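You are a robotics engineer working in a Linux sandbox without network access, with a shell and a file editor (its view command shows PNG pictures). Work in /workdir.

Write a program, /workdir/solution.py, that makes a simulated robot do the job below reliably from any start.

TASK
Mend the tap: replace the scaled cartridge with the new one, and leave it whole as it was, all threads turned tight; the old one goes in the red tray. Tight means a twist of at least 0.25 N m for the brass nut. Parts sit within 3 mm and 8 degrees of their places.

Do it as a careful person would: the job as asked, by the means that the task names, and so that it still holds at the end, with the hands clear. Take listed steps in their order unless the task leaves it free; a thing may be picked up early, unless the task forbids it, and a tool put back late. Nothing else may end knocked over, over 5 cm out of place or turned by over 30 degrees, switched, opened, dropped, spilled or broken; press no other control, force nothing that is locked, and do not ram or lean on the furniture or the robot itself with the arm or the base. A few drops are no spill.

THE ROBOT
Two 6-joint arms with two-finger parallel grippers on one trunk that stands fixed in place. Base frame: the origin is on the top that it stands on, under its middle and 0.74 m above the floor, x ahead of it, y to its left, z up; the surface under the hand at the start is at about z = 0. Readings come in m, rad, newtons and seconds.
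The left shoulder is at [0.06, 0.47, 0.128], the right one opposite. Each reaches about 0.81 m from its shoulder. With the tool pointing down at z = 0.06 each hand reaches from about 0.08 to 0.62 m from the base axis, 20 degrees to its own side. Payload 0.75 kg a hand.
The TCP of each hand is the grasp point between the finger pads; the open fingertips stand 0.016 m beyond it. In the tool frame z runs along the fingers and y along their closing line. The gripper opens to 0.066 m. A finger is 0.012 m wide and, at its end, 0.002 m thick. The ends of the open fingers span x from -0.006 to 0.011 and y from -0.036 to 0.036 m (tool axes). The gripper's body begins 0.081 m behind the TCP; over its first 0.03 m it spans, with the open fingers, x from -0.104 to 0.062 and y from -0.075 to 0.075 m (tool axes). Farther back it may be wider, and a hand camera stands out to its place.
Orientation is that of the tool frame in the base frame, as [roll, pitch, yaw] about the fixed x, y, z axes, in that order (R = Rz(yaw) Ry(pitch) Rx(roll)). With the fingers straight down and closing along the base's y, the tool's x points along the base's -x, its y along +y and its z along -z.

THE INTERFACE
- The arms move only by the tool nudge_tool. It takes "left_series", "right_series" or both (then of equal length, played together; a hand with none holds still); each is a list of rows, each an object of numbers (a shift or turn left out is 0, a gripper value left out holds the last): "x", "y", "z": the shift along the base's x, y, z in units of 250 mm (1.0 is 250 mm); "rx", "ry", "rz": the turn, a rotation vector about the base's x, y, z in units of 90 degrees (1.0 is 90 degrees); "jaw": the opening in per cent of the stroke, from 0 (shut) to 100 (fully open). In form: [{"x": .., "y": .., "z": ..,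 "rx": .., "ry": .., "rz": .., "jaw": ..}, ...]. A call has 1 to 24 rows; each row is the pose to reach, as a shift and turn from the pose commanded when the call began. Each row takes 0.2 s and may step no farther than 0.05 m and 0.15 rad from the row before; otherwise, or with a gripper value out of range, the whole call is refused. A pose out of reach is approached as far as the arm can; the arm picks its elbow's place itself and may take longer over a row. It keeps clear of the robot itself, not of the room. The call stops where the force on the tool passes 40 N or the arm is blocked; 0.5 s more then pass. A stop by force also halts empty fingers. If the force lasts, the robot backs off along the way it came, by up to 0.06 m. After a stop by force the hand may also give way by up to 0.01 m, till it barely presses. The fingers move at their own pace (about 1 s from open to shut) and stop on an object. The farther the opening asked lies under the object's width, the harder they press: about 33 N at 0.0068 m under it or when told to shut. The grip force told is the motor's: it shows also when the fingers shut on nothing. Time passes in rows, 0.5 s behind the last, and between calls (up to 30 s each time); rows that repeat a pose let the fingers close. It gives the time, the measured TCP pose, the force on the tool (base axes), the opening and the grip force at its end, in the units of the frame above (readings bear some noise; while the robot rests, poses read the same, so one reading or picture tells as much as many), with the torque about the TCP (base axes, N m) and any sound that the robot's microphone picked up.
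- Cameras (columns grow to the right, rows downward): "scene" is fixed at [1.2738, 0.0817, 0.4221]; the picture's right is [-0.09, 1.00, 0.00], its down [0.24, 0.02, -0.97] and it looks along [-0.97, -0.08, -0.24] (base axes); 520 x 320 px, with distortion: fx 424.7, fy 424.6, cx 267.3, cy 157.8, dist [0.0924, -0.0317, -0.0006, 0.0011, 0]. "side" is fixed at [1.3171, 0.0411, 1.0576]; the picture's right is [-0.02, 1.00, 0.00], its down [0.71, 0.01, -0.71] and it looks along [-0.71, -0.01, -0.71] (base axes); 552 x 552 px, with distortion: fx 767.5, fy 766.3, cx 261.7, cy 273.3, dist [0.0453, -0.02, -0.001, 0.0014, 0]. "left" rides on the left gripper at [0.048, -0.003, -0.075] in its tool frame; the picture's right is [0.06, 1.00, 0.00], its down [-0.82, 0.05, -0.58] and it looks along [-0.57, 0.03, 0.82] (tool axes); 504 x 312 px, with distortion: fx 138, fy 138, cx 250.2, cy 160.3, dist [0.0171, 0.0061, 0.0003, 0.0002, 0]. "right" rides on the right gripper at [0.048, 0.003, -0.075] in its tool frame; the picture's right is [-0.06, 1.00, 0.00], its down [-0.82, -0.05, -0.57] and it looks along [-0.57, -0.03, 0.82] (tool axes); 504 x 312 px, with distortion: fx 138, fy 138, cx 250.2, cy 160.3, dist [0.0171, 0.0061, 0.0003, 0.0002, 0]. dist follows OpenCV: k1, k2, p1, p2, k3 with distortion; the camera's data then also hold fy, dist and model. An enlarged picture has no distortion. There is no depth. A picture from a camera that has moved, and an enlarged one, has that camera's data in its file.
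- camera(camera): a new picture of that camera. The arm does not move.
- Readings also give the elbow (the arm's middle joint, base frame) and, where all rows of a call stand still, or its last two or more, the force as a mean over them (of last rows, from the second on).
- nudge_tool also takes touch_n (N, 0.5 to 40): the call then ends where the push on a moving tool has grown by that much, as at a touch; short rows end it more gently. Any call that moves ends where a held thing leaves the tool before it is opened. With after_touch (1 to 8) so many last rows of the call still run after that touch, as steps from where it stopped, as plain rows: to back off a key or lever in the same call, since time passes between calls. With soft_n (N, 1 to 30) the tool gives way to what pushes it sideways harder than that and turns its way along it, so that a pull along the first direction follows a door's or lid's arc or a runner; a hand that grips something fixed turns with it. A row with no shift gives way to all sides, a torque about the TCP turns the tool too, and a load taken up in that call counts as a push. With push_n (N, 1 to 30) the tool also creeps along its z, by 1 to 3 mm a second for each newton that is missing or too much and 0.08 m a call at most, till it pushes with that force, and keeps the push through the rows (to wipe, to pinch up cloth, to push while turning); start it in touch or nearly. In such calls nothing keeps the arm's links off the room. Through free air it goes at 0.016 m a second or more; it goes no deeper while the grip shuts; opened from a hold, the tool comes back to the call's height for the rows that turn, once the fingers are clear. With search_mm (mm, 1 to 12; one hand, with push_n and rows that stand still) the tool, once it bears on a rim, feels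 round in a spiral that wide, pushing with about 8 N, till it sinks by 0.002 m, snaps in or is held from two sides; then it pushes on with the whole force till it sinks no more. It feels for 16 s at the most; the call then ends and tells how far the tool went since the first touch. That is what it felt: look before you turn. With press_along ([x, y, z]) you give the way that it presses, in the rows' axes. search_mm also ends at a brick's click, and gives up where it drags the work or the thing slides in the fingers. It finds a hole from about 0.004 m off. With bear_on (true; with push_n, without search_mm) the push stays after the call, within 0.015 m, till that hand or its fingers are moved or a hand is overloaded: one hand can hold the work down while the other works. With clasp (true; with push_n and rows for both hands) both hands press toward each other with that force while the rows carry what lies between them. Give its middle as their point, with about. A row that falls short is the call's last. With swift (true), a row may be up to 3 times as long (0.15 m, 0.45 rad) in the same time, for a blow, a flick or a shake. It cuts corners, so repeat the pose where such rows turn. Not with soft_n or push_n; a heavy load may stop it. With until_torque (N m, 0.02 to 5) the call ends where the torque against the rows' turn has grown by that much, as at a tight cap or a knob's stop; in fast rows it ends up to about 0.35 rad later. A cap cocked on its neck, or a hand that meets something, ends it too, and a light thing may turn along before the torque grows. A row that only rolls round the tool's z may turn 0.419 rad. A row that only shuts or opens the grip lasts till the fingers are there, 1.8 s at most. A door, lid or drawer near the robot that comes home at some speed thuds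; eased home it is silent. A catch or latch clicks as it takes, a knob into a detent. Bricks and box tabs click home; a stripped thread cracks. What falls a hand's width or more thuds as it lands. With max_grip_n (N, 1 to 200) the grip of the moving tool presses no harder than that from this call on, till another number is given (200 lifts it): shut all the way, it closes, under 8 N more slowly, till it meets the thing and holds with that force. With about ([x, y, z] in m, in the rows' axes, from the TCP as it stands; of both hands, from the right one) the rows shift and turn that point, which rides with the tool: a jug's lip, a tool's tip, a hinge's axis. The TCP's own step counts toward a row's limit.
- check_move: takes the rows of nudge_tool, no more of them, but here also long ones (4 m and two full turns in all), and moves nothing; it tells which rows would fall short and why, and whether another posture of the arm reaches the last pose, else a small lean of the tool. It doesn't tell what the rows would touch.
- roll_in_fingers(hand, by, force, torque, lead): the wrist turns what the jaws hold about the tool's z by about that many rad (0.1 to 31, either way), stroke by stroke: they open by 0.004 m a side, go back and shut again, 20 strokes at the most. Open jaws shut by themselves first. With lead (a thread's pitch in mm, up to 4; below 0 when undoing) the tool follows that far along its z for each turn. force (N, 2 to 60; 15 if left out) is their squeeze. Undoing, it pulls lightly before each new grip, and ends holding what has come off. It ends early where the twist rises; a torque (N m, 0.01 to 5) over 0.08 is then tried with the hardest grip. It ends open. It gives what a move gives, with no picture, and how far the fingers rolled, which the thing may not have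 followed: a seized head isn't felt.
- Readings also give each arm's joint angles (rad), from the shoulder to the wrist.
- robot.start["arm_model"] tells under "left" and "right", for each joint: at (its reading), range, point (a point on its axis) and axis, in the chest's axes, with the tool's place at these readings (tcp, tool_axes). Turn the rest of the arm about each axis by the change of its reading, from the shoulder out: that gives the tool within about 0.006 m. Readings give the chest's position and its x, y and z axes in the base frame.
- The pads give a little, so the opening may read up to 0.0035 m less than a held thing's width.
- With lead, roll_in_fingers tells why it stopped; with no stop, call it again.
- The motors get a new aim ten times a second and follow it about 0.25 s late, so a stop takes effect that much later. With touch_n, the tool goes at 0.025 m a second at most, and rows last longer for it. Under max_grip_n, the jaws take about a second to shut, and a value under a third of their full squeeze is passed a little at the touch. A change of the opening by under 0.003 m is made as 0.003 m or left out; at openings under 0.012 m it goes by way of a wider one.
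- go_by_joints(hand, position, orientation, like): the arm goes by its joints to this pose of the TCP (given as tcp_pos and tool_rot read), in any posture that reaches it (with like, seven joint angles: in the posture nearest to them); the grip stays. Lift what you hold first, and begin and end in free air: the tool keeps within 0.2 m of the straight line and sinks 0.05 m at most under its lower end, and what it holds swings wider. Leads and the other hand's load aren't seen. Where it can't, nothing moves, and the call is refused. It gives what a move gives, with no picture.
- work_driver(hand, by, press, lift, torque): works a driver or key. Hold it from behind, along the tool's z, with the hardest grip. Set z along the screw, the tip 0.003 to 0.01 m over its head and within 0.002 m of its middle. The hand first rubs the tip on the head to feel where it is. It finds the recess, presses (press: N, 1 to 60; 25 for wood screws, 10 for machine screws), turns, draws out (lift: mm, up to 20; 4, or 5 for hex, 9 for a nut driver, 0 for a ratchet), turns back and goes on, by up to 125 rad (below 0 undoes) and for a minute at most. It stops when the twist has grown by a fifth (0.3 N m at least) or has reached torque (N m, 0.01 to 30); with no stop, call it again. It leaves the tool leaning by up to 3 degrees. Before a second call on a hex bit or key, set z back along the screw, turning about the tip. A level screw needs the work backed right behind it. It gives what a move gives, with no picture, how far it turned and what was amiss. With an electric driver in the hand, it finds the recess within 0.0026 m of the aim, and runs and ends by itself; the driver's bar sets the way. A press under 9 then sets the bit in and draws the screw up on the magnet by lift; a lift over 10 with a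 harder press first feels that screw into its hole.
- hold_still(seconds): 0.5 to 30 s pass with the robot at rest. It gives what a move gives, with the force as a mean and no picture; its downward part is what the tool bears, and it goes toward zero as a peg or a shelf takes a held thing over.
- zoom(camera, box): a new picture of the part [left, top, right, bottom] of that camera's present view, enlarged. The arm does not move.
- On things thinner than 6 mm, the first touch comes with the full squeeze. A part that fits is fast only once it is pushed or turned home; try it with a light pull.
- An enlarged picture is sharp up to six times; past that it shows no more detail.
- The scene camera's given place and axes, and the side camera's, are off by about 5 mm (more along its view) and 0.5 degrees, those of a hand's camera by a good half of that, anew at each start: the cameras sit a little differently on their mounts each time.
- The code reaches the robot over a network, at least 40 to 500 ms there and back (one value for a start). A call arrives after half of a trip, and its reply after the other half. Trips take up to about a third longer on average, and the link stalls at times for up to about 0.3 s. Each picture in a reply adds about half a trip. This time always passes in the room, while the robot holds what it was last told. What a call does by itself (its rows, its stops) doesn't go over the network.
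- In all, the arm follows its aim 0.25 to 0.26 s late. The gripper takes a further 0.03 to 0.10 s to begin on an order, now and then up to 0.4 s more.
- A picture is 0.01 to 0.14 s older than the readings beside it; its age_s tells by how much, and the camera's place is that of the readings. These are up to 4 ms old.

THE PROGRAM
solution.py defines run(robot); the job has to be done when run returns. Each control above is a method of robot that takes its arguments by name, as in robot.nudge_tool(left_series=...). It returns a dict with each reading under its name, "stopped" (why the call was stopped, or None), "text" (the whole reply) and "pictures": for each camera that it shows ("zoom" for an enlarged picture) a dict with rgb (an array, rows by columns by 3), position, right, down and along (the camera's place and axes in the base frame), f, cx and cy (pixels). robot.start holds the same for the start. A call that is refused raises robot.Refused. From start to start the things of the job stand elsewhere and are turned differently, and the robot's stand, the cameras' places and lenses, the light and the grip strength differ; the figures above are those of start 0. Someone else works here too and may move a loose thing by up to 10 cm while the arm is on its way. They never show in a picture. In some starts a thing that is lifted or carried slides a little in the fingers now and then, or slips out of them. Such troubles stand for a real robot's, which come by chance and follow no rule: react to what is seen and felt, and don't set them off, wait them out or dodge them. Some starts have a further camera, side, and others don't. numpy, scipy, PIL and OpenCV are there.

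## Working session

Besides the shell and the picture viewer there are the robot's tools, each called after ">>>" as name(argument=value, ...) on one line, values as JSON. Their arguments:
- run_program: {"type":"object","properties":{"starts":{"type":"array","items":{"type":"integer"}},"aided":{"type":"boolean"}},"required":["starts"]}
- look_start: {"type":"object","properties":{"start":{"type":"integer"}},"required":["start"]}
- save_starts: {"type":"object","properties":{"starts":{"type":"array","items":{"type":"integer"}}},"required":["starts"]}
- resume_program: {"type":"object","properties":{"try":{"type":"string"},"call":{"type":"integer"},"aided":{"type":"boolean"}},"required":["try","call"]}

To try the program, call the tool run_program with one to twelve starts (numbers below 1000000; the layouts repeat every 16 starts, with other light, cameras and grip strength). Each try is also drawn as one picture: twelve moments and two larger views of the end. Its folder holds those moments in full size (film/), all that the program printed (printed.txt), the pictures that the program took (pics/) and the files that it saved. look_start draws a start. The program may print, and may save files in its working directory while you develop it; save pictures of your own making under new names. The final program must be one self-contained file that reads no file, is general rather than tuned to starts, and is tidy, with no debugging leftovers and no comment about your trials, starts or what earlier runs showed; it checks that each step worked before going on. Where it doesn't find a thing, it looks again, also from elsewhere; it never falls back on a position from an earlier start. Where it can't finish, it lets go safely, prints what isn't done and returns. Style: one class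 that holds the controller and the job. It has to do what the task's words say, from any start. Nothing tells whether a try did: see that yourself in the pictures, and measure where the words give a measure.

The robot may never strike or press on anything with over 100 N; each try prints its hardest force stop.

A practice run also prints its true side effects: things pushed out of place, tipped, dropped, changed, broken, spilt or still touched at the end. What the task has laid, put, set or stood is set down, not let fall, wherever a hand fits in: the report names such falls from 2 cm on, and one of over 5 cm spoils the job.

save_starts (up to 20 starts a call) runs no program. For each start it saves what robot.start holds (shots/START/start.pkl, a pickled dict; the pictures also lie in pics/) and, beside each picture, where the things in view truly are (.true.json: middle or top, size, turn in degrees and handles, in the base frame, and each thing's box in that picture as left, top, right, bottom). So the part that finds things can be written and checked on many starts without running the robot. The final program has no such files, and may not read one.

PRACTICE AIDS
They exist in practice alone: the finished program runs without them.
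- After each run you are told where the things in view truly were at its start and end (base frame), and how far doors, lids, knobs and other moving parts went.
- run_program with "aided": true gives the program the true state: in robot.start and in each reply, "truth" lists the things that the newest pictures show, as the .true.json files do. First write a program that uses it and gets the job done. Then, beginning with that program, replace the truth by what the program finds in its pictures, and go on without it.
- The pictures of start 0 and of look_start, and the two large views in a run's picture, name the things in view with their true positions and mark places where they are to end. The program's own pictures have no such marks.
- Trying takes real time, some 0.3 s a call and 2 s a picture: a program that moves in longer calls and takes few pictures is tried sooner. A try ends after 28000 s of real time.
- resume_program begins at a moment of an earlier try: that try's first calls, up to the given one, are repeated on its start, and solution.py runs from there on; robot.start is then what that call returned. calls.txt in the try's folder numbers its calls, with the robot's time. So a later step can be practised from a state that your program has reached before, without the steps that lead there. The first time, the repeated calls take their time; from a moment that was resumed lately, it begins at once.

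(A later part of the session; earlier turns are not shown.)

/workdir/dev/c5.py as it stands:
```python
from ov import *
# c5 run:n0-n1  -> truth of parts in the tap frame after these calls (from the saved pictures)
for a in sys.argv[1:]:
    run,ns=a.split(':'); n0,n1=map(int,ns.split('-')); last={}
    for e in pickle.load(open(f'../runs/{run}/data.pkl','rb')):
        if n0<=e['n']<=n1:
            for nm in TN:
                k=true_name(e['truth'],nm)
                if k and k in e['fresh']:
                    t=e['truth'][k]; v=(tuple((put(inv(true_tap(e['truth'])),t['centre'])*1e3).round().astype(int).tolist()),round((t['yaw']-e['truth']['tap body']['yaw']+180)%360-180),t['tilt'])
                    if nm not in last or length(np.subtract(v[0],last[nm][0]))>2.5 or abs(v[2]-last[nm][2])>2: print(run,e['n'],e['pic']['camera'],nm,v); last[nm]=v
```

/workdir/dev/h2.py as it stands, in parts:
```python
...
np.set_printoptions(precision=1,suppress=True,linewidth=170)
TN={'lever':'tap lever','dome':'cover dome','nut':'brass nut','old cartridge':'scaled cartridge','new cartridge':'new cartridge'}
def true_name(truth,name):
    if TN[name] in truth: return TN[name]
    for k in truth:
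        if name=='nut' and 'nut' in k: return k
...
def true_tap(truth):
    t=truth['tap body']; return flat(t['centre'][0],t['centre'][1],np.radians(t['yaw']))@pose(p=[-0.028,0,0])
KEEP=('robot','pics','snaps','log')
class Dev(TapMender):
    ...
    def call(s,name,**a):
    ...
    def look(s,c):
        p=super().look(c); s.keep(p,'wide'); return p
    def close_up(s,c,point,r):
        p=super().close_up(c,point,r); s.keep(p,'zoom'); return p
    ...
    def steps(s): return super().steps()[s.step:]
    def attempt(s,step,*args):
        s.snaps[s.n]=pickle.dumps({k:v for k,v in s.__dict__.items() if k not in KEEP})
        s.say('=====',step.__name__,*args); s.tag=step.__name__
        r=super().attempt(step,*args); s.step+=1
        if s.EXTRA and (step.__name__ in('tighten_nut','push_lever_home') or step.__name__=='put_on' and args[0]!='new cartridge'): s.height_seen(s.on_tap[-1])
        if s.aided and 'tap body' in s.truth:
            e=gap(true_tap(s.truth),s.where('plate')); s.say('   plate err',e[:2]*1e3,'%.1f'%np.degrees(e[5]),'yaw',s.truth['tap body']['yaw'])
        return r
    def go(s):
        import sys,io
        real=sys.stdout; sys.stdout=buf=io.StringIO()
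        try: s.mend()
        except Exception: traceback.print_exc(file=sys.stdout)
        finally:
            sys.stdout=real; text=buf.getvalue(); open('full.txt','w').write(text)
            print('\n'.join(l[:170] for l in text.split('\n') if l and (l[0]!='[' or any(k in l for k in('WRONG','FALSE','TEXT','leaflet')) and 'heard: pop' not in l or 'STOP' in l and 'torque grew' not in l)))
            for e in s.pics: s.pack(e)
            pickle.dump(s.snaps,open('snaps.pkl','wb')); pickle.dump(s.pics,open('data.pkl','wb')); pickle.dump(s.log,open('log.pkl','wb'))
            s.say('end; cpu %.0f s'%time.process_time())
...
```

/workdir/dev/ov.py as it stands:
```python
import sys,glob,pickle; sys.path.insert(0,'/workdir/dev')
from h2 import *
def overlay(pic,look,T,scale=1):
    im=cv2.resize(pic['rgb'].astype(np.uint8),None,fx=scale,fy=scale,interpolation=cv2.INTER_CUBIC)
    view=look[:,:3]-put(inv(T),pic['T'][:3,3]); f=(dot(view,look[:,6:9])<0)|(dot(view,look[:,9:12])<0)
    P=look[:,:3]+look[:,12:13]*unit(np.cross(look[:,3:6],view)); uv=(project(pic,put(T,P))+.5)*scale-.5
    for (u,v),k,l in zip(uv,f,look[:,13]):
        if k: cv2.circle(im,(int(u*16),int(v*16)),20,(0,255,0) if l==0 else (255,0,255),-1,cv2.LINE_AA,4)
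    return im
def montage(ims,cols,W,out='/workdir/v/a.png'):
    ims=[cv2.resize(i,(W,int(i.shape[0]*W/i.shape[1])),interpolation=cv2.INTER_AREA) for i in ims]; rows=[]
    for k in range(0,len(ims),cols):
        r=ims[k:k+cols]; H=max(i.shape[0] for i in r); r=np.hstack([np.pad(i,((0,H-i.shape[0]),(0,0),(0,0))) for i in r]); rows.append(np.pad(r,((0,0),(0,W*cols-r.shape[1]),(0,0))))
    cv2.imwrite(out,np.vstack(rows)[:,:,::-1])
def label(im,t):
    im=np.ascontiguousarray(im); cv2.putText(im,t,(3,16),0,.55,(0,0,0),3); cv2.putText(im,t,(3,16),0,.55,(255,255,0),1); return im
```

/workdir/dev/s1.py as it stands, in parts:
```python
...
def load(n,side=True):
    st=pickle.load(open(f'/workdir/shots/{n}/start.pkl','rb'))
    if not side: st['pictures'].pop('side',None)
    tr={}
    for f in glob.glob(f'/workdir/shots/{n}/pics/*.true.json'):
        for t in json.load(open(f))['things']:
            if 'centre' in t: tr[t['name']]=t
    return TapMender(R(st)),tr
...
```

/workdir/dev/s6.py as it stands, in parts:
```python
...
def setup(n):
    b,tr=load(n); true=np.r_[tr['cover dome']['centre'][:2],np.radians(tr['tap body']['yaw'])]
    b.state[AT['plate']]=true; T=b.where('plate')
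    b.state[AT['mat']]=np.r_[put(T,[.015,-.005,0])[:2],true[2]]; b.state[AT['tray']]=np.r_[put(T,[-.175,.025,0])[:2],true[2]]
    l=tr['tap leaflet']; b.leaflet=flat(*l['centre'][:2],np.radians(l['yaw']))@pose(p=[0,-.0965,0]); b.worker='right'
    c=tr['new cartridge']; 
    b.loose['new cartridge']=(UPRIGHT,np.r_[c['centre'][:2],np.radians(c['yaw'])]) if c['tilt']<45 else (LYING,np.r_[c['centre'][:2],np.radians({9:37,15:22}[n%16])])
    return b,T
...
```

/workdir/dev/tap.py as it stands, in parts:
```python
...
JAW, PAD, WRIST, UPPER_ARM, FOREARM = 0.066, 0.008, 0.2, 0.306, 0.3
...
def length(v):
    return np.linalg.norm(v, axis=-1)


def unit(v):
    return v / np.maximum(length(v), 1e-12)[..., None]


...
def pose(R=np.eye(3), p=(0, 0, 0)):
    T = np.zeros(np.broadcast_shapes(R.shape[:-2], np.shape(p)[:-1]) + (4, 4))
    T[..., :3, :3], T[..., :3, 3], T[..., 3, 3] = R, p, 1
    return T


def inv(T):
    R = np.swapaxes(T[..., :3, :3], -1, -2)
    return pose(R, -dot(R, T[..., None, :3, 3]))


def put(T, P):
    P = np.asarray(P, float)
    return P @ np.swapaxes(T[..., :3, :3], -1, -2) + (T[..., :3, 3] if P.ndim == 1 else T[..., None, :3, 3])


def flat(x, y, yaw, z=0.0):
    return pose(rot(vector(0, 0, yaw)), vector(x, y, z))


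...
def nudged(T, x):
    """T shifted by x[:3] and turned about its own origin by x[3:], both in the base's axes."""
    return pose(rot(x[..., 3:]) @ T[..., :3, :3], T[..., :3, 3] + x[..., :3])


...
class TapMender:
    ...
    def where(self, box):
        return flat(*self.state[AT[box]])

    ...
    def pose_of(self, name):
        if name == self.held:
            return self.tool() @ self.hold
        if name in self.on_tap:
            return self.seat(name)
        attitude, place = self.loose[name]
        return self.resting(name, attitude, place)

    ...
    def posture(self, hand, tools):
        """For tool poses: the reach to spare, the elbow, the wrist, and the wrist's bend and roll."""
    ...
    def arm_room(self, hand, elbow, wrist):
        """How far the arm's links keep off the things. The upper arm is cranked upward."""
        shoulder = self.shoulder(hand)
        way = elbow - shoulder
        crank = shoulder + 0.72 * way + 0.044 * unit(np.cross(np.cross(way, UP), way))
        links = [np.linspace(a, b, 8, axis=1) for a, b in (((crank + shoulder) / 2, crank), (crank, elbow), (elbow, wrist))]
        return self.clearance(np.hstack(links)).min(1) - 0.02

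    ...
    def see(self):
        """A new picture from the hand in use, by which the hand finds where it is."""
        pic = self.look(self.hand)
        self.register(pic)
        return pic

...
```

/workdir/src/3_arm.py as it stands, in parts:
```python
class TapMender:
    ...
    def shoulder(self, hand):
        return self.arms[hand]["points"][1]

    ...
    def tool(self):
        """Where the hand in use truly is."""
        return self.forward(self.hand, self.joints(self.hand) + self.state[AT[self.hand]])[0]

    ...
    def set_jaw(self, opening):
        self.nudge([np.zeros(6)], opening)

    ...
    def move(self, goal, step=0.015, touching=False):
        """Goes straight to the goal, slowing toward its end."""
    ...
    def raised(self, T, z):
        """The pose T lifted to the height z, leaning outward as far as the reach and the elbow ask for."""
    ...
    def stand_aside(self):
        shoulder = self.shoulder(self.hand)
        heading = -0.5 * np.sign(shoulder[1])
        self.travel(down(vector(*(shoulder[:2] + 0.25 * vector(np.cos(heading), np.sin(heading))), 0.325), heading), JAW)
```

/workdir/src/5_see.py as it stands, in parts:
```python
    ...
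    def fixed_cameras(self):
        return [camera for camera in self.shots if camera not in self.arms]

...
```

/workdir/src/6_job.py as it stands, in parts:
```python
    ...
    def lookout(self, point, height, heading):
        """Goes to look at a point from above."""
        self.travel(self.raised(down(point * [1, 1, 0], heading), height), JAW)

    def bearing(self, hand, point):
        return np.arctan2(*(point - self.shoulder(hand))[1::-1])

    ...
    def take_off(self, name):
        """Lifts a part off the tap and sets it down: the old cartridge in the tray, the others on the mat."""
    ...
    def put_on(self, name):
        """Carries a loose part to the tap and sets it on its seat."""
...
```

View /workdir/v/a.png

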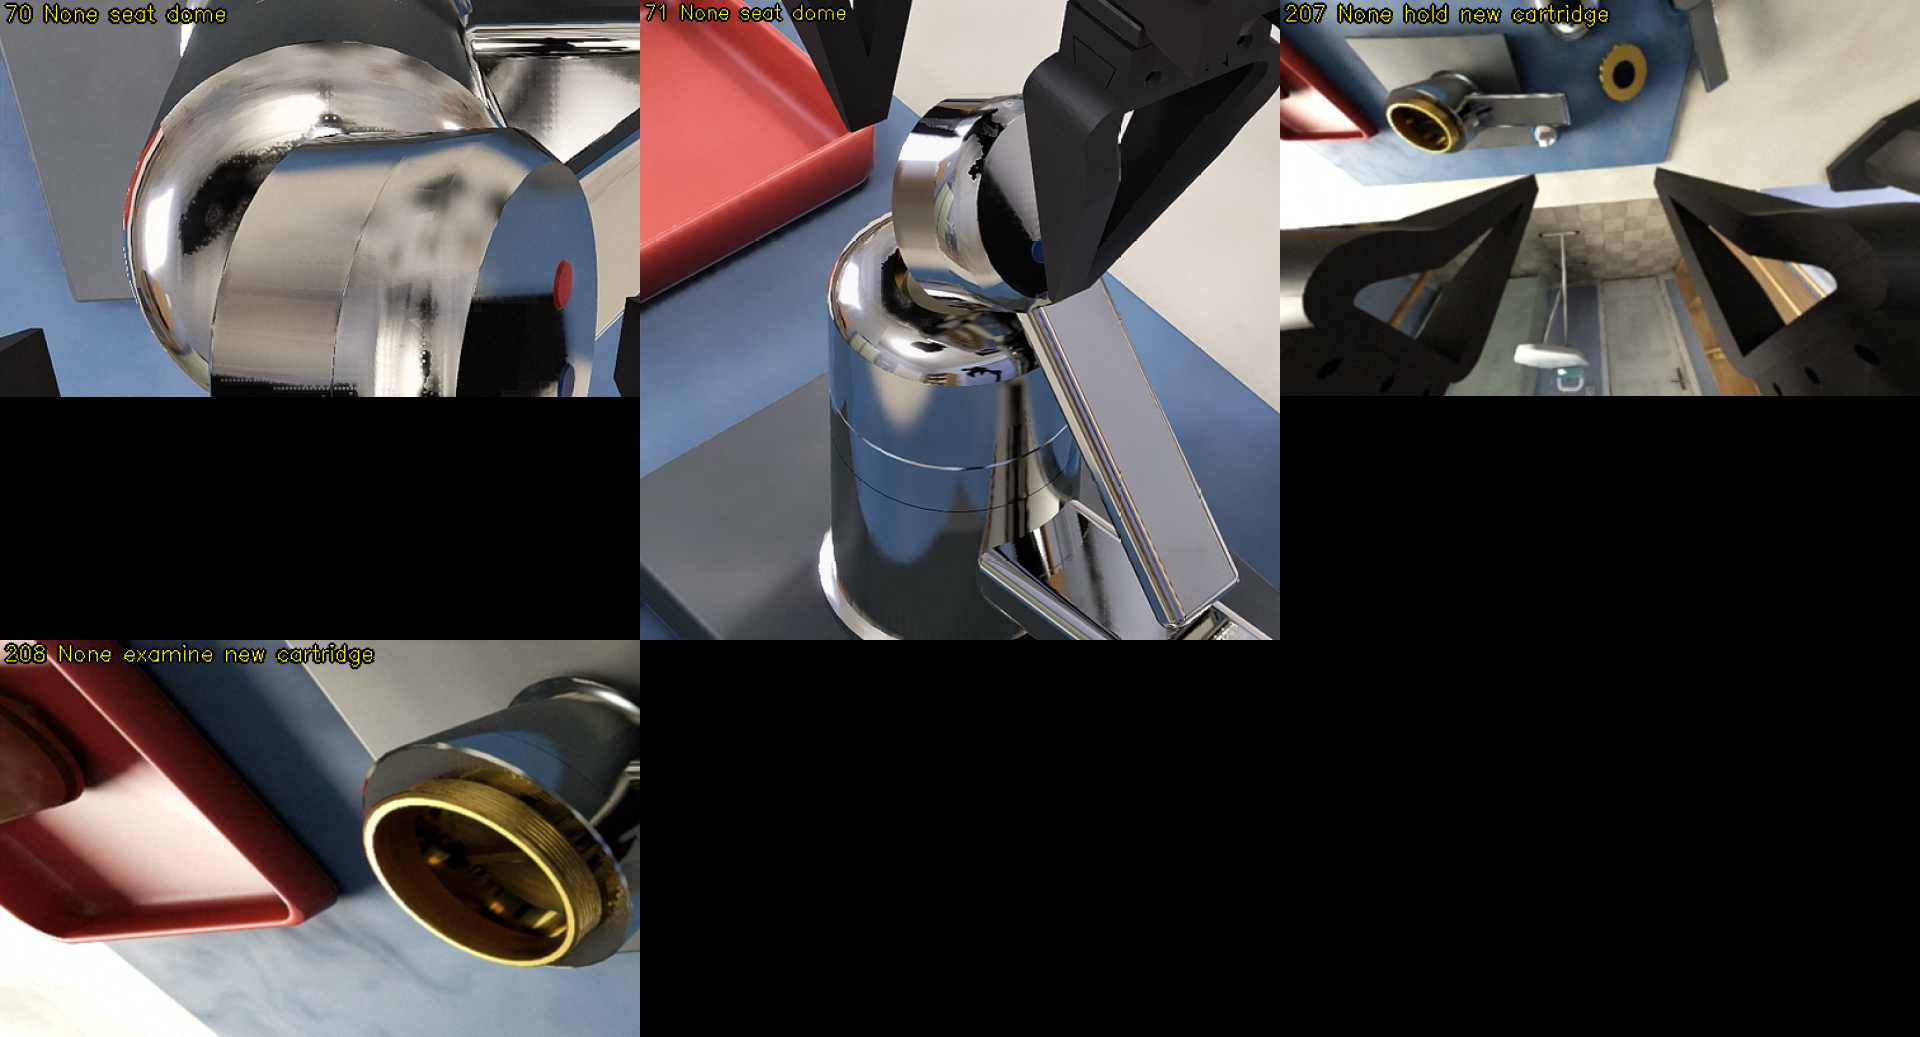

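```bash
cd /workdir/runs && grep -v "spin\|plate err" 029_start23/full.txt | grep -B7 -A3 -m1 "leant\|hardest" | cut -c1-170; grep "leant" 029_start23/full.txt | cut -c1-150; echo ----; sed -n '/put_on new/,/put_on nut/p' 029_start11/full.txt | grep -v "plate err" | cut -c1-150; echo; sed -n '/put_on lever/,$p' 029_start11/full.txt | cut -c1-130; cd ../dev; python3 c5.py 029_start11:395-420 | grep lever
```

```text
[220 390s] examine nut 0.89 upright at [-93.6  76.8] -135 err [-1.3 -0.3  0. ]
[224 397s] closed on nut r [-94.4  76.2  27.6] tilt [-0.1 -0.1] hd 180 F [2.6, 1.9, 0.2] Mz 0.02 w 0.0488
[226 399s] hold nut 0.95 d [ 0.1 -0.5] -1.0 err before [ 0.4 -1.8  0.2] after [ 0.7 -1.8 -0.3] tilt 0 est 1
[230 408s] hold nut 0.89 d [0.1 0.3] 0.1 err before [ 0.  -0.  -1.3] after [ 0.1 -0.  -0.9] tilt 1 est 0
[235 414s] hold nut 0.91 d [ 0.  -0.1] -0.2 err before [ 0.2  0.5 -0.4] after [ 0.3  0.5 -0.5] tilt 1 est 0
[247 432s] lowered nut high 7.3 calls 9 r [ -0.1  -1.8 122.7] tilt [-0.   0.5] hd -90 F [-4.4, -3.5, -1.0] Mz 0.02 w 0.0488
[250 434s] hold nut 0.89 d [0.1 0.1] -0.8 err before [ 0.2  0.2 -1. ] after [ 0.4  0.2 -0.9] tilt 0 est 1
[251 436s] TEXT nudge_tool ['the right upper arm leant on something, up to 5 N']
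[253 436s] hold nut 0.88 d [-0.7  0.6] -1.2 err before [ 0.7  0.1 -1.2] after [ 0.3  0.1 -0.6] tilt 0 est 1
[256 441s] TEXT nudge_tool ['the right upper arm leant on something, up to 17 N']
[257 443s] TEXT nudge_tool ['the right upper arm leant on something, up to 16 N']
[251 436s] TEXT nudge_tool ['the right upper arm leant on something, up to 5 N']
[256 441s] TEXT nudge_tool ['the right upper arm leant on something, up to 17 N']
[257 443s] TEXT nudge_tool ['the right upper arm leant on something, up to 16 N']
[352 596s] TEXT nudge_tool ['the right upper arm leant on something, up to 29 N']
[353 598s] TEXT nudge_tool ['the right upper arm leant on something, up to 41 N', 'hardest press of base, trunk or arm so far: 41 N']
[354 600s] TEXT nudge_tool ['the right upper arm leant on something, up to 43 N', 'hardest press of base, trunk or arm so far: 43 N']
[357 602s] TEXT nudge_tool ['the right upper arm leant on something, up to 43 N', 'hardest press of base, trunk or arm so far: 43 N']
----
[175 316s] ===== put_on new cartridge
[178 322s] reg  [ 0.2  1.2 -3.4] [(37, 36), (0, 0), (0, 0)]
[179 322s] examine new cartridge 0.69 upright at [179.1 -60. ] -62 err [ 0.6  0.3 -0.7]
[182 325s] examine new cartridge 0.69 upright at [179.3 -59.9] -60 err [0.4 0.3 0.8]
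[184 329s] closed on new cartridge r [178.3 -57.   71.5] tilt [ 12.5 -21.9] hd -60 F [0.8, 1.3, 0.8] Mz 0.0 w 0.0079
[186 330s] hold new cartridge 0.48 d [-3.4  3.8] -3.3 err before [ 5.1 -0.9 -1.9] after [ 3.3 -0.9  1.2] tilt 9 est 3
[190 339s] hold new cartridge 0.42 d [-1.9 -2.2] -2.4 err before [3.7 0.2 1.2] after [ 3.   0.2 -1.5] tilt 12 est 2
[195 343s] hold new cartridge 0.43 d [1.  2.4] 1.5 err before [ 3.1 -0.  -0.9] after [ 3.3 -0.   1.9] tilt 14 est 2
[207 368s] lowered new cartridge high 6.2 calls 10 r [ -0.4   4.  146. ] tilt [  0.1 -21.9] hd -90 F [-1.4, -0.1, -3.0] Mz -0.01 w 0.0079
[207 368s] let go new cartridge r [ -0.4   4.  146. ] tilt [  0.1 -21.9] hd -90 F [-1.4, -0.1, -3.0] Mz -0.01 w 0.0079
[210 372s] ===== find_key new cartridge
[213 372s] height new cartridge 5.9 score 0.37 true 9.0 tilt 10 yaw -90.0
[218 378s] height new cartridge 5.9 score 0.38 true 9.0 tilt 10 yaw -90.0
[226 389s] closed on new cartridge r [  0.1   0.5 170.1] tilt [-0.   0.1] hd -90 F [-3.2, -3.9, -2.6] Mz -0.02 w 0.0659
the fingers didn't get the new cartridge; trying again
[229 389s] height new cartridge 5.7 score 0.39 true 9.0 tilt 10 yaw -90.0
[239 403s] closed on new cartridge r [  0.2   1.3 164.6] tilt [0.  0.5] hd -90 F [4.4, 5.2, 1.1] Mz -0.03 w 0.0659
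the fingers didn't get the new cartridge; trying again
[242 403s] height new cartridge 5.9 score 0.37 true 9.0 tilt 10 yaw -90.0
[250 414s] closed on new cartridge r [ -0.2   1.7 171.1] tilt [0.1 0.2] hd -90 F [-3.0, -3.8, -2.8] Mz -0.01 w 0.0659
the fingers didn't get the new cartridge; trying again
[253 414s] height new cartridge 2.1 score 0.41 true 4.0 tilt 6 yaw -90.0
[263 427s] closed on new cartridge r [ -0.7   1.8 165.1] tilt [-0.2  0.7] hd -90 F [-2.3, -2.8, -1.6] Mz 0.0 w 0.0659
the fingers didn't get the new cartridge; trying again
[266 427s] height new cartridge 2.6 score 0.48 true 4.0 tilt 4 yaw -90.0
[272 435s] closed on new cartridge r [ -0.1   0.1 139.2] tilt [-0.   0.2] hd -90 F [-0.2, 0.3, 0.2] Mz 0.0 w 0.0079
[279 448s] lowered new cartridge high 0.4 calls 4 r [  0.4   0.1 135.6] tilt [ 0.  -0.1] hd -180 F [1.5, 1.4, -0.3] Mz 0.01 w 0.0079
[279 448s] let go new cartridge r [  0.4   0.1 135.6] tilt [ 0.  -0.1] hd -180 F [1.5, 1.4, -0.3] Mz 0.01 w 0.0079
[285 453s] height new cartridge -0.5 score 0.43 true 0.0 tilt 0 yaw -180.0
[285 453s] ===== put_on nut

[411 643s] ===== put_on lever
[414 651s] reg  [-1.5 -3.2 -0.4] [(23, 31), (10, 14), (0, 0)]
[415 651s] examine lever 0.29 upright at [234.1  49.2] 14 err [-64.9  27.9  91.9] (elsewhere)
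the lever isn't where it was; trying again
[417 654s] reg  [ 2.4  1.3 -0.7] [(85, 85), (71, 52), (24, 30)]
[418 654s] examine lever 0.92 upright at [167.5  23.5] -78 err [ 0.6 -0.4  0. ]
Stopped: no hand can get at the lever. Not done: put the lever on, press the lever home, take the hands away.
029_start11 409 scene lever ((247, 18, 26), -60, 0)
029_start11 414 right lever ((176, -12, 26), -78, 0)
```

```bash
cd /workdir/dev && cat > c6.py <<'EOF'
from ov import *
for a in sys.argv[1:]:
    run,ns=a.split(':'); n0,n1=map(int,ns.split('-')); D=pickle.load(open(f'../runs/{run}/data.pkl','rb')); P=flat(*min(D,key=lambda e:abs(e['n']-n0))['state'][AT['plate']])
    for l in pickle.load(open(f'../runs/{run}/log.pkl','rb')):
        if n0<=l[0]<=n1 and l[1] not in('camera','zoom'):
            T=inv(P)@l[4]; print(run[4:],l[0],l[1][:5],'%.1f'%l[2],T[:3,3]*1e3,np.degrees(T[:2,2]),'hd %.0f'%np.degrees(np.arctan2(-T[1,0],-T[0,0])),l[5],l[6])
EOF
python3 c6.py 029_start10:62-66 029_start12:45-50 029_start8:200-206 029_start23:247-257 029_start23:350-357; grep -n "STOP" ../runs/028_start1/full.txt | cut -c1-120; sed -n '46,49p' ../runs/029_start12/calls.txt | cut -c1-300
```

```text
start10 62 nudge 139.1 [ -0.4   0.6 140.7] [-0.2  0.4] hd 180 0.0452 [3.0, 3.0, 6.0]
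start10 63 nudge 141.0 [ -0.4   1.6 159.7] [-0.1 -0.6] hd 180 0.0452 [3.8, 4.3, -0.4]
start10 65 nudge 144.5 [ 22.8  11.1 181.8] [-0.3 -2.6] hd -163 0.0 [-2.6, -3.5, -1.7]
start10 66 go_by 146.1 [ 22.8  11.  182. ] [-0.3 -2.6] hd -163 0.0 [2.0, 2.3, 0.3]
start12 45 nudge 102.0 [  0.2   0.2 141.5] [0.1 0. ] hd -0 0.066 [-0.6, -0.4, -0.6]
start12 46 nudge 103.5 [ -0.5  -0.3 143.1] [-0.1 -0.2] hd 0 0.066 [4.0, 3.9, 1.3]
start12 47 nudge 105.3 [ -0.4  -0.2 144. ] [-0.2 -0.2] hd 0 0.0453 [4.4, 3.6, 6.2]
start12 48 nudge 106.9 [ -1.    0.5 165.5] [-0.3 -1.6] hd -0 0.0189 [1.1, -0.8, -1.4]
start12 49 go_by 108.2 [ -0.8   0.5 167.4] [-0.3 -1.7] hd 0 0.0 [-1.3, -1.3, -1.2]
start12 50 nudge 111.0 [ -0.2   0.3 187.8] [-0.2 -4.6] hd 0 0.066 [0.8, 1.1, -0.8]
start8 200 nudge 365.3 [204.1 -52.7  67.9] [ -2.1 -24.7] hd -95 0.0078 [-1.2, -2.2, -0.4]
start8 201 nudge 366.9 [203.9 -52.5  79.3] [ -2.1 -24.4] hd -95 0.0078 [-0.1, 0.9, -0.9]
start8 203 nudge 371.4 [115.1 -47.  181.9] [ -0.8 -25.7] hd -92 0.0078 [3.9, 6.4, 1.5]
start8 204 nudge 373.2 [ 58.  -28.1 181.8] [ -0.1 -26.2] hd -91 0.0 [0.1, -0.5, 0.3]
start8 205 go_by 374.0 [ 57.9 -27.4 181.5] [ -0.2 -26. ] hd -91 0.0 [-1.5, -0.5, -1.3]
start8 206 nudge 378.0 [143.5  -4.9 198.3] [  2.4 -10.3] hd -90 0.0659 [1.9, 2.4, 0.8]
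start23 247 nudge 431.9 [ -0.1  -1.8 122.7] [-0.   0.5] hd -90 0.0488 [-4.4, -3.5, -1.0]
start23 248 nudge 433.9 [ -0.1  -1.3 162.3] [-0.  1.] hd -90 0.0488 [-0.3, -0.7, -0.9]
start23 251 nudge 435.9 [  0.3  -1.8 160.6] [0.1 1.8] hd -90 0.0488 [-2.0, -2.0, -1.4]
start23 254 nudge 438.0 [  0.1  -1.1 156. ] [-0.1  3.4] hd -90 0.0488 [5.3, 5.1, 0.7]
start23 255 nudge 439.6 [  0.6  -0.5 159.1] [0.1 3.2] hd -90 0.0488 [2.6, 2.8, 0.0]
start23 256 nudge 441.1 [  0.1  -1.2 163.7] [-0.   2.9] hd -90 0.0488 [-3.2, -2.9, -2.4]
start23 257 nudge 442.8 [  0.8  -0.9 156.3] [0.2 3.3] hd -90 0.0488 [5.1, 6.1, 0.2]
start23 352 nudge 596.4 [  1.    2.5 180.2] [1.1 2.6] hd -105 0.0548 [-2.0, -1.0, 0.3]
start23 353 nudge 598.0 [  0.4   1.6 181.3] [1.1 2.5] hd -105 0.0548 [-3.1, -2.1, -0.6]
start23 354 nudge 599.7 [ -0.2   3.3 193.7] [1.  1.4] hd -105 0.0548 [-9.2, -8.3, -2.1]
start23 357 nudge 602.2 [ -1.4   0.  167.1] [-0.2  0. ] hd -105 0.0548 [-1.6, -1.1, -0.8]
61:[208 419s] STOP nudge_tool stopped in row 9 (right hand): the held thing left the tool; the commanded pose is now the
46 103.5 s nudge_tool
47 105.3 s nudge_tool
48 106.9 s nudge_tool
49 108.2 s go_by_joints
```

```bash
cd /workdir/dev && cat > c7.py <<'EOF'
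from s6 import *
import re,os,glob
for run in sorted(glob.glob('../runs/02[6-9]_*')+glob.glob('../runs/0[3-9]*_*')):
    if not os.path.exists(run+'/log.pkl'): continue
    n=int(run.split('start')[1]); b,T=setup(n%16 if n%16!=7 else 23); b.loose={}; b.on_tap=[]
    D=pickle.load(open(run+'/data.pkl','rb')); L=[l for l in pickle.load(open(run+'/log.pkl','rb')) if l[3]=='right' and l[1]=='nudge_tool']
    hit={int(m[0]):int(m[1]) for m in re.findall(r'\[(\d+) \d+s\] TEXT.*leant on something, up to (\d+)',open(run+'/full.txt').read())}
    rows=[]
    for l in L:
        e=min(D,key=lambda e:abs(e['n']-l[0])); tr=e['truth']
        if 'tap leaflet' not in tr: continue
        F=true_tap(tr)@inv(flat(*e['state'][AT['plate']])); lf=tr['tap leaflet']; b.leaflet=flat(*lf['centre'][:2],np.radians(lf['yaw']))@pose(p=[0,-.0965,0])
        t=(F@l[4])[None]; sp,el,wr=b.posture('right',t)[:3]; rows.append((b.arm_room('right',el,wr)[0]*1e3,l[0],hit.get(l[0],0),sp[0]*1e3))
    rows.sort()
    print(run[8:],' '.join(f"{r[0]:.0f}/{r[3]:.0f}"+(f"(#{r[1]}:{r[2]}N)" if r[2] else '') for r in rows[:7]),'|',' '.join(f"{r[0]:.0f}/{r[3]:.0f}(#{r[1]}:{r[2]}N)" for r in rows[7:] if r[2]))
EOF
python3 c7.py
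```

```text
Traceback (most recent call last):
  File "/workdir/dev/c7.py", line 7, in <module>
    hit={int(m[0]):int(m[1]) for m in re.findall(r'\[(\d+) \d+s\] TEXT.*leant on something, up to (\d+)',open(run+'/full.txt').read())}
                                                                                                         ~~~~^^^^^^^^^^^^^^^^^
FileNotFoundError: [Errno 2] No such file or directory: '../runs/027_start0/full.txt'
```

```bash
cd /workdir/dev && sed -i "s#run+'/log.pkl'): continue#run+'/full.txt'): continue#" c7.py && python3 c7.py
```

```text
Traceback (most recent call last):
  File "/workdir/dev/c7.py", line 12, in <module>
    F=true_tap(tr)@inv(flat(*e['state'][AT['plate']])); lf=tr['tap leaflet']; b.leaflet=flat(*lf['centre'][:2],np.radians(lf['yaw']))@pose(p=[0,-.0965,0])
      ^^^^^^^^
NameError: name 'true_tap' is not defined
```

```bash
cd /workdir/dev && sed -i "s#^import re,os,glob#import re,os,glob,pickle\nfrom h2 import true_tap#" c7.py && python3 c7.py
```

```text
028_start1 7/9 7/7 8/21 8/21 9/22 9/22 9/10 | 
028_start14 -0/2 0/4 0/4 2/5 3/5 5/8 6/8 | 
028_start2 7/11 8/18 8/18 8/18 8/15 8/18 9/15 | 
028_start3 6/33 6/33 6/33 6/33 8/31 9/9 13/27 | 
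028_start6 122/25 122/21 123/21 123/25 123/21 125/25 126/26 | 
028_start9 23/9 30/9 32/8 37/7 47/9 144/59 149/124 | 
029_start10 4/6 5/6 7/8 7/10 9/9 9/12 9/21 | 
029_start11 5/3 6/5 6/6 6/4 7/5 9/7 9/9 | 
029_start12 6/0(#111:16N) 7/2(#66:17N) 7/3(#84:11N) 7/3(#94:7N) 8/2(#58:12N) 9/3 9/3 | 28/10(#85:10N) 29/9(#95:7N) 31/10(#67:16N) 32/11(#59:12N) 158/51(#112:16N)
029_start13 13/6 14/50 15/49 15/49 15/69 15/68 15/66 | 
029_start17 4/7 4/7 5/8 5/8 5/7 6/7 8/8 | 
029_start23 -24/-8(#354:43N) -24/-7(#352:29N) -23/-8(#353:41N) -19/-4(#256:17N) -16/-3 -15/-3 -15/-2(#257:16N) | -7/0(#251:5N) 6/5(#357:43N)
029_start4 2/4 2/5 3/4 3/6 4/5 4/5 4/5 | 
029_start8 8/48 9/48 9/48 9/37 9/37 9/37 10/37 | 
```

```bash
cd /workdir/dev && python3 - <<'EOF'
from ov import *
for run,n,k in(('029_start10',68,'tap lever'),('029_start10',141,'tap lever'),('029_start12',51,'tap lever'),('029_start11',211,'new cartridge')):
    e=[e for e in pickle.load(open(f'../runs/{run}/data.pkl','rb')) if e['n']==n][0]; print(e['truth'][k])
EOF
cat > /workdir/dev/drop.py <<'EOF'
from h2 import *
class Dropped(Exception): pass
class Drop(Dev):
    TRUST=True; FIX=True
    def nudge(s,steps,jaw=None,**how):
        if s.held and s.fuse is not None and s.held not in s.on_tap or s.held and s.fuse is not None and s.tag=='draw' and s.pose_of(s.held)[2,3]>0:
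            if s.fuse<len(steps):
                rows=[dict(zip(("x","y","z","rx","ry","rz"),map(float,st/np.repeat([.25,np.pi/2],3)))) for st in steps[:s.fuse+3]]
                for r in rows[s.fuse:]: r['jaw']=min(100,100*(s.held_width+.008)/JAW)
                s.call('nudge_tool',**{s.hand+'_series':rows}); s.aim=nudged(s.aim,steps[len(rows)-1]); s.fuse=None
                s.at=put(inv(s.where('plate')),s.pose_of(s.held)[:3,3]); raise Dropped
            s.fuse-=len(steps)
        return super().nudge(steps,jaw,**how)
    def draw_off(s,name):
        s.fuse=None; super().draw_off(name); s.fuse=int(s.rng.integers(0,22))
    def pick_up(s,name,tool):
        s.fuse=None; super().pick_up(name,tool); s.fuse=int(s.rng.integers(2,34)) if s.armed else None
    def record(s,name):
        s.held=None; s.tag='drop '+name; s.set_jaw(JAW); s.call('hold_still',seconds=2)
        s.move(s.raised(s.tool(),max(s.tool()[2,3],.2))); s.see()
        for c in s.fixed_cameras(): s.look(c)
        k=true_name(s.truth,name); t=s.truth[k]; c=np.array(t['centre']); L=put(inv(s.where('plate')),c)
        print('DROP',name,'from',(s.at*1e3).round(),'to',(L*1e3).round(),'tilt',t['tilt'],'yaw',round((t['yaw']-s.truth['tap body']['yaw']+180)%360-180),'' if k in s.fresh else 'unseen')
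        for cam in s.fixed_cameras(): s.close_up(cam,c,.06)
        for h,r in((.2,0),(max(.12,c[2]+.08),.9),(max(.12,c[2]+.08),-.9)):
            with suppress(Retry):
                s.lookout(c*[1,1,0]+.02*unit(s.shoulder(s.hand)-c),h,s.bearing(s.hand,c)+r); s.see(); s.close_up(s.hand,c,.06 if name=='lever' else .04)
        return length(L[:2])<.04 and L[2]>.08
    def mend(s):
        s.rng=np.random.default_rng(int(abs(s.robot.start['pictures']['scene']['f'])*1000)); s.fuse=None; s.armed=False
        s.attempt(s.survey); s.attempt(s.make_ready,'new cartridge'); s.armed=True
        s.tag='before'; s.stand_aside(); [s.look(c) for c in s.fixed_cameras()]
        for name in('lever','dome','nut','old cartridge','new cartridge'):
            try: s.put_on(name) if name=='new cartridge' else s.take_off(name)
            except Dropped:
                if s.record(name): return
            except (Retry,GiveUp) as e: print('failed',name,e); return
EOF
cat > /workdir/solution.py <<'EOF'
import sys; sys.path.insert(0,'/workdir/dev')
from drop import *
def run(robot):
    Drop(robot).go()
EOF
cd /workdir/dev && sed -i "s/any(k in l for k in('WRONG','FALSE','TEXT','leaflet')) and 'heard: pop' not in l or 'STOP' in l and 'torque grew' not in l)))/'leant' in l or 'STOP' in l and 'torque grew' not in l))[-900:])/" h2.py && grep -n "leant" h2.py | cut -c1-200
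```

```text
{'name': 'tap lever', 'centre': [0.425, -0.072, 0.116], 'size': [0.118, 0.046, 0.035], 'yaw': 134.0, 'tilt': 61, 'foot_top_z': [0.054, 0.178]}
{'name': 'tap lever', 'centre': [0.376, -0.118, 0.034], 'size': [0.118, 0.046, 0.035], 'yaw': 7.0, 'tilt': 14, 'foot_top_z': [0.002, 0.067]}
{'name': 'tap lever', 'centre': [0.463, 0.068, 0.018], 'size': [0.118, 0.046, 0.035], 'yaw': 172.0, 'tilt': 0, 'foot_top_z': [0.0, 0.035]}
{'name': 'new cartridge', 'centre': [0.455, -0.09, 0.114], 'size': [0.035, 0.035, 0.062], 'yaw': 45.0, 'tilt': 10, 'foot_top_z': [0.08, 0.148]}
149:            print('\n'.join(l[:170] for l in text.split('\n') if l and (l[0]!='[' or 'leant' in l or 'STOP' in l and 'torque grew' not in l))[-900:])
```

>>> run_program(starts=[32,34,35,36,37,38,42,45], aided=true)

```text
start 32: the program ran to its end; ended at 381 s after 211 calls; force stops 0; side effects: none; picture: runs/030_start32/film.png
truly, at the start (base frame, m): new cartridge middle [0.331, 0.107, 0.039], turned 154.0 degrees; cover dome middle [0.453, -0.092, 0.104], turned 135.0 degrees; tap lever middle [0.427, -0.066, 0.14], turned 135.0 degrees; red tray top [0.559, -0.233, 0.012], turned 135.0 degrees; tap leaflet middle [0.196, -0.208, 0.133], turned 148.0 degrees; tap body middle [0.433, -0.072, 0.054], turned 135.0 degrees; blue work mat middle [0.445, -0.078, 0.004], turned 135.0 degrees; red tray middle [0.559, -0.233, 0.018], turned 135.0 degrees
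truly, at the end (base frame, m): new cartridge middle [0.328, 0.105, 0.039], turned 154.0 degrees; cover dome middle [0.219, -0.058, 0.016], turned 51.0 degrees; brass nut middle [0.307, -0.054, 0.018], turned -1.0 degrees; tap lever middle [0.4, -0.025, 0.089], turned 112.0 degrees; scaled cartridge middle [0.572, -0.237, 0.043], turned 110.0 degrees; red tray top [0.559, -0.233, 0.012], turned 135.0 degrees; tap body middle [0.433, -0.072, 0.054], turned 135.0 degrees; blue work mat middle [0.445, -0.078, 0.004], turned 135.0 degrees; tap leaflet middle [0.196, -0.208, 0.133], turned 148.0 degrees; red tray middle [0.559, -0.233, 0.018], turned 135.0 degrees; green draining board middle [0.349, -0.265, -0.138], turned 45.0 degrees
DROP lever from [117.  17. 161.] to [86. -9. 89.] tilt 9 yaw -23 
DROP dome from [122.  75. 161.] to [189. 143.  16.] tilt 180 yaw -84 
DROP nut from [127.  78.  62.] to [131.  78.  18.] tilt 0 yaw -136 
DROP old cartridge from [-175.   28.   38.] to [-186.   18.   43.] tilt 0 yaw -25 
DROP new cartridge from [227. -51.  85.] to [228. -49.  39.] tilt 0 yaw 19 
[211 380s] end; cpu 21 s

start 34: the program ran to its end; ended at 140 s after 77 calls; force stops 0; side effects: none; picture: runs/030_start34/film.png
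truly, at the start (base frame, m): new cartridge middle [0.331, 0.147, 0.039], turned -169.0 degrees; cover dome middle [0.453, -0.092, 0.104], turned 135.0 degrees; tap lever middle [0.427, -0.066, 0.14], turned 135.0 degrees; red tray top [0.559, -0.233, 0.012], turned 135.0 degrees; tap leaflet middle [0.205, -0.199, 0.133], turned 136.0 degrees; tap body middle [0.433, -0.072, 0.054], turned 135.0 degrees; blue work mat middle [0.445, -0.078, 0.004], turned 135.0 degrees; red tray middle [0.559, -0.233, 0.018], turned 135.0 degrees
truly, at the end (base frame, m): new cartridge middle [0.349, 0.091, 0.039], turned -134.0 degrees; cover dome middle [0.453, -0.092, 0.104], turned 135.0 degrees; tap lever middle [0.426, -0.067, 0.141], turned 137.0 degrees; red tray top [0.559, -0.233, 0.012], turned 135.0 degrees; tap body middle [0.433, -0.072, 0.054], turned 135.0 degrees; blue work mat middle [0.445, -0.078, 0.004], turned 135.0 degrees; tap leaflet middle [0.205, -0.199, 0.133], turned 136.0 degrees; red tray middle [0.559, -0.233, 0.018], turned 135.0 degrees; green draining board middle [0.349, -0.265, -0.138], turned 45.0 degrees
DROP lever from [  0.  -2. 165.] to [ 37.   2. 141.] tilt 0 yaw 2 
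[77 140s] end; cpu 19 s

start 35: the program ran to its end; ended at 366 s after 195 calls; force stops 0; side effects: none; picture: runs/030_start35/film.png
truly, at the start (base frame, m): new cartridge middle [0.342, 0.089, 0.039], turned -152.0 degrees; cover dome middle [0.453, -0.092, 0.104], turned 135.0 degrees; tap lever middle [0.427, -0.066, 0.14], turned 135.0 degrees; red tray top [0.559, -0.233, 0.012], turned 135.0 degrees; tap leaflet middle [0.2, -0.191, 0.133], turned 139.0 degrees; tap body middle [0.433, -0.072, 0.054], turned 135.0 degrees; blue work mat middle [0.445, -0.078, 0.004], turned 135.0 degrees; red tray middle [0.559, -0.233, 0.018], turned 135.0 degrees
truly, at the end (base frame, m): new cartridge middle [0.343, 0.09, 0.039], turned -157.0 degrees; cover dome middle [0.367, -0.182, 0.028], turned 47.0 degrees; brass nut middle [0.366, -0.075, 0.029], turned 147.0 degrees; tap lever middle [0.273, -0.05, 0.026], turned 167.0 degrees; scaled cartridge middle [0.558, -0.237, 0.043], turned 105.0 degrees; red tray top [0.559, -0.234, 0.012], turned 135.0 degrees; tap body middle [0.433, -0.073, 0.054], turned 134.0 degrees; blue work mat middle [0.445, -0.078, 0.004], turned 135.0 degrees; tap leaflet middle [0.199, -0.191, 0.133], turned 139.0 degrees; red tray middle [0.559, -0.234, 0.018], turned 135.0 degrees; green draining board middle [0.349, -0.265, -0.138], turned 45.0 degrees
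the fingers didn't get the new cartridge; trying again
DROP lever from [127.  78. 101.] to [158.  98.  26.] tilt 0 yaw 32 
DROP dome from [105.  59. 161.] to [ -3. 126.  28.] tilt 90 yaw -89 
DROP nut from [127.  76.  62.] to [74. 50. 29.] tilt 147 yaw 13 
DROP old cartridge from [-177.   26.   28.] to [-176.   25.   43.] tilt 0 yaw -29 
failed new cartridge the new cartridge is to be taken another way
[195 365s] end; cpu 23 s

start 36: the program ran to its end; ended at 91 s after 48 calls; force stops 0; side effects: none; picture: runs/030_start36/film.png
truly, at the start (base frame, m): new cartridge middle [0.303, -0.01, 0.039], turned 111.0 degrees; cover dome middle [0.453, -0.092, 0.104], turned 135.0 degrees; tap lever middle [0.427, -0.066, 0.14], turned 135.0 degrees; red tray top [0.559, -0.233, 0.012], turned 135.0 degrees; tap leaflet middle [0.179, -0.222, 0.133], turned 132.0 degrees; tap body middle [0.433, -0.072, 0.054], turned 135.0 degrees; blue work mat middle [0.445, -0.078, 0.004], turned 135.0 degrees; red tray middle [0.559, -0.233, 0.018], turned 135.0 degrees
truly, at the end (base frame, m): new cartridge middle [0.303, -0.01, 0.039], turned 111.0 degrees; cover dome middle [0.453, -0.092, 0.104], turned 135.0 degrees; tap lever middle [0.428, -0.066, 0.141], turned 134.0 degrees; red tray top [0.559, -0.233, 0.012], turned 135.0 degrees; tap body middle [0.433, -0.072, 0.054], turned 135.0 degrees; blue work mat middle [0.445, -0.078, 0.004], turned 135.0 degrees; red tray middle [0.559, -0.233, 0.018], turned 135.0 degrees; tap leaflet middle [0.179, -0.222, 0.133], turned 132.0 degrees; green draining board middle [0.349, -0.265, -0.138], turned 45.0 degrees
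DROP lever from [ 11.   1. 163.] to [ 36.  -1. 141.] tilt 0 yaw -1 
[48 91s] end; cpu 15 s

start 37: the program ran to its end; ended at 259 s after 146 calls; force stops 0; side effects: none; picture: runs/030_start37/film.png
truly, at the start (base frame, m): new cartridge middle [0.356, 0.052, 0.039], turned 97.0 degrees; cover dome middle [0.262, -0.099, 0.104], turned 45.0 degrees; tap lever middle [0.287, -0.073, 0.14], turned 45.0 degrees; red tray top [0.12, -0.205, 0.012], turned 45.0 degrees; tap body middle [0.281, -0.079, 0.054], turned 45.0 degrees; blue work mat middle [0.276, -0.092, 0.004], turned 45.0 degrees; folded t-shirt middle [0.361, 0.675, 0.036], turned 46.0 degrees; red tray middle [0.12, -0.205, 0.018], turned 45.0 degrees; folded t-shirt middle [0.365, 0.667, 0.015], turned 44.0 degrees; pile board middle [0.366, 0.666, 0.003], turned 45.0 degrees; tap leaflet middle [0.226, 0.195, 0.133], turned 49.0 degrees
truly, at the end (base frame, m): new cartridge middle [0.356, 0.052, 0.039], turned 97.0 degrees; cover dome middle [0.383, -0.151, 0.022], turned 14.0 degrees; brass nut middle [0.262, -0.101, 0.108], turned -89.0 degrees; tap lever middle [0.254, -0.211, 0.026], turned 10.0 degrees; scaled cartridge middle [0.261, -0.102, 0.105], turned 47.0 degrees; red tray top [0.12, -0.205, 0.012], turned 45.0 degrees; tap body middle [0.28, -0.081, 0.054], turned 46.0 degrees; blue work mat middle [0.276, -0.092, 0.004], turned 45.0 degrees; red tray middle [0.12, -0.205, 0.018], turned 45.0 degrees; tap leaflet middle [0.226, 0.195, 0.133], turned 49.0 degrees; green draining board middle [0.089, 0.004, -0.138], turned -45.0 degrees; folded t-shirt middle [0.361, 0.675, 0.036], turned 46.0 degrees
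DROP lever from [-164.  -69.  171.] to [-87. -73.  26.] tilt 0 yaw -35 
DROP dome from [102. -53. 163.] to [  49. -122.   22.] tilt 157 yaw -30 
DROP nut from [ 12.  -1. 161.] to [  1.   0. 108.] tilt 9 yaw -135 
[146 258s] end; cpu 18 s

start 38: the program ran to its end; ended at 262 s after 146 calls; force stops 0; side effects: none; picture: runs/030_start38/film.png
truly, at the start (base frame, m): new cartridge middle [0.426, 0.055, 0.039], turned 103.0 degrees; cover dome middle [0.262, -0.099, 0.104], turned 45.0 degrees; tap lever middle [0.287, -0.073, 0.14], turned 45.0 degrees; red tray top [0.12, -0.205, 0.012], turned 45.0 degrees; folded t-shirt middle [0.361, 0.675, 0.036], turned 46.0 degrees; folded t-shirt middle [0.365, 0.667, 0.015], turned 44.0 degrees; pile board middle [0.366, 0.666, 0.003], turned 45.0 degrees; tap leaflet middle [0.21, 0.204, 0.133], turned 36.0 degrees; tap body middle [0.281, -0.079, 0.054], turned 45.0 degrees; red tray middle [0.12, -0.205, 0.018], turned 45.0 degrees; blue work mat middle [0.276, -0.092, 0.004], turned 45.0 degrees
truly, at the end (base frame, m): new cartridge middle [0.426, 0.055, 0.039], turned 103.0 degrees; cover dome middle [0.369, -0.109, 0.029], turned 58.0 degrees; brass nut middle [0.26, -0.101, 0.106], turned -87.0 degrees; tap lever middle [0.308, -0.172, 0.026], turned 43.0 degrees; scaled cartridge middle [0.26, -0.101, 0.105], turned 46.0 degrees; red tray top [0.12, -0.205, 0.012], turned 45.0 degrees; tap body middle [0.28, -0.081, 0.054], turned 46.0 degrees; blue work mat middle [0.276, -0.092, 0.004], turned 45.0 degrees; red tray middle [0.12, -0.205, 0.018], turned 45.0 degrees; tap leaflet middle [0.21, 0.204, 0.133], turned 36.0 degrees; green draining board middle [0.089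, 0.004, -0.138], turned -45.0 degrees; folded t-shirt middle [0.361, 0.675, 0.036], turned 46.0 degrees
DROP lever from [-49. -40. 168.] to [-19. -84.  26.] tilt 90 yaw -2 
DROP dome from [120. -34. 165.] to [ 69. -82.  29.] tilt 162 yaw 11 
DROP nut from [ -0.   0. 160.] to [ -0.   1. 106.] tilt 0 yaw -133 
[146 261s] end; cpu 18 s

start 42: the program ran to its end; ended at 494 s after 254 calls; force stops 0; side effects: none; picture: runs/030_start42/film.png
truly, at the start (base frame, m): new cartridge middle [0.331, 0.025, 0.039], turned -37.0 degrees; cover dome middle [0.453, -0.092, 0.104], turned 135.0 degrees; tap lever middle [0.427, -0.066, 0.14], turned 135.0 degrees; red tray top [0.559, -0.233, 0.012], turned 135.0 degrees; tap leaflet middle [0.206, -0.248, 0.133], turned 131.0 degrees; tap body middle [0.433, -0.072, 0.054], turned 135.0 degrees; blue work mat middle [0.445, -0.078, 0.004], turned 135.0 degrees; red tray middle [0.559, -0.233, 0.018], turned 135.0 degrees
truly, at the end (base frame, m): new cartridge middle [0.344, 0.089, 0.039], turned 156.0 degrees; cover dome middle [0.253, -0.138, 0.031], turned 147.0 degrees; brass nut middle [0.322, -0.058, 0.018], turned 0.0 degrees; tap lever middle [0.335, -0.164, 0.016], turned -173.0 degrees; scaled cartridge middle [0.559, -0.24, 0.043], turned 102.0 degrees; red tray top [0.559, -0.233, 0.012], turned 135.0 degrees; tap body middle [0.433, -0.072, 0.054], turned 135.0 degrees; blue work mat middle [0.445, -0.078, 0.004], turned 135.0 degrees; tap leaflet middle [0.206, -0.249, 0.133], turned 131.0 degrees; red tray middle [0.559, -0.233, 0.018], turned 135.0 degrees; green draining board middle [0.349, -0.265, -0.138], turned 45.0 degrees
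DROP lever from [113.  73. 162.] to [ 33. 135.  16.] tilt 178 yaw 52 
DROP dome from [207.  64. 159.] to [111. 174.  31.] tilt 45 yaw 12 
DROP nut from [126.  78. 160.] to [118.  69.  18.] tilt 0 yaw -135 
DROP old cartridge from [-177.   28.   22.] to [-178.   32.   43.] tilt 0 yaw -33 
DROP new cartridge from [200.   2. 122.] to [201.   5.  39.] tilt 0 yaw 23 
[254 493s] end; cpu 26 s

start 45: the program ran to its end; ended at 435 s after 264 calls; force stops 0; side effects: none; picture: runs/030_start45/film.png
truly, at the start (base frame, m): new cartridge middle [0.344, 0.043, 0.039], turned -31.0 degrees; cover dome middle [0.453, -0.092, 0.104], turned 135.0 degrees; tap lever middle [0.427, -0.066, 0.14], turned 135.0 degrees; red tray top [0.559, -0.233, 0.012], turned 135.0 degrees; tap leaflet middle [0.298, -0.248, 0.133], turned 135.0 degrees; tap body middle [0.433, -0.072, 0.054], turned 135.0 degrees; blue work mat middle [0.445, -0.078, 0.004], turned 135.0 degrees
truly, at the end (base frame, m): new cartridge middle [0.351, 0.047, 0.039], turned -37.0 degrees; cover dome middle [0.318, -0.065, 0.024], turned 105.0 degrees; brass nut middle [0.302, 0.03, 0.018], turned 28.0 degrees; tap lever middle [0.395, -0.032, 0.087], turned 121.0 degrees; scaled cartridge middle [0.452, -0.096, 0.105], turned 132.0 degrees; red tray top [0.559, -0.233, 0.012], turned 135.0 degrees; tap body middle [0.433, -0.075, 0.054], turned 132.0 degrees; blue work mat middle [0.446, -0.078, 0.004], turned 135.0 degrees; tap leaflet middle [0.298, -0.248, 0.133], turned 135.0 degrees; red tray middle [0.559, -0.233, 0.018], turned 135.0 degrees; green draining board middle [0.349, -0.264, -0.138], turned 45.0 degrees
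the fingers didn't get the new cartridge; trying again
the fingers didn't get the new cartridge; trying again
the fingers didn't get the new cartridge; trying again
the fingers didn't get the new cartridge; trying again
the fingers didn't get the new cartridge; trying again
the fingers didn't get the new cartridge; trying again
DROP lever from [ 75.  10. 163.] to [ 70.   1. 106.] tilt 37 yaw -10 
DROP dome from [114.  74.  44.] to [115.  78.  24.] tilt 0 yaw -30 
DROP nut from [157.  66. 161.] to [194.  22.  18.] tilt 180 yaw -104 
DROP old cartridge from [-87.   5. 125.] to [  0.   1. 105.] tilt 0 yaw 0 
[264 434s] end; cpu 40 s
```

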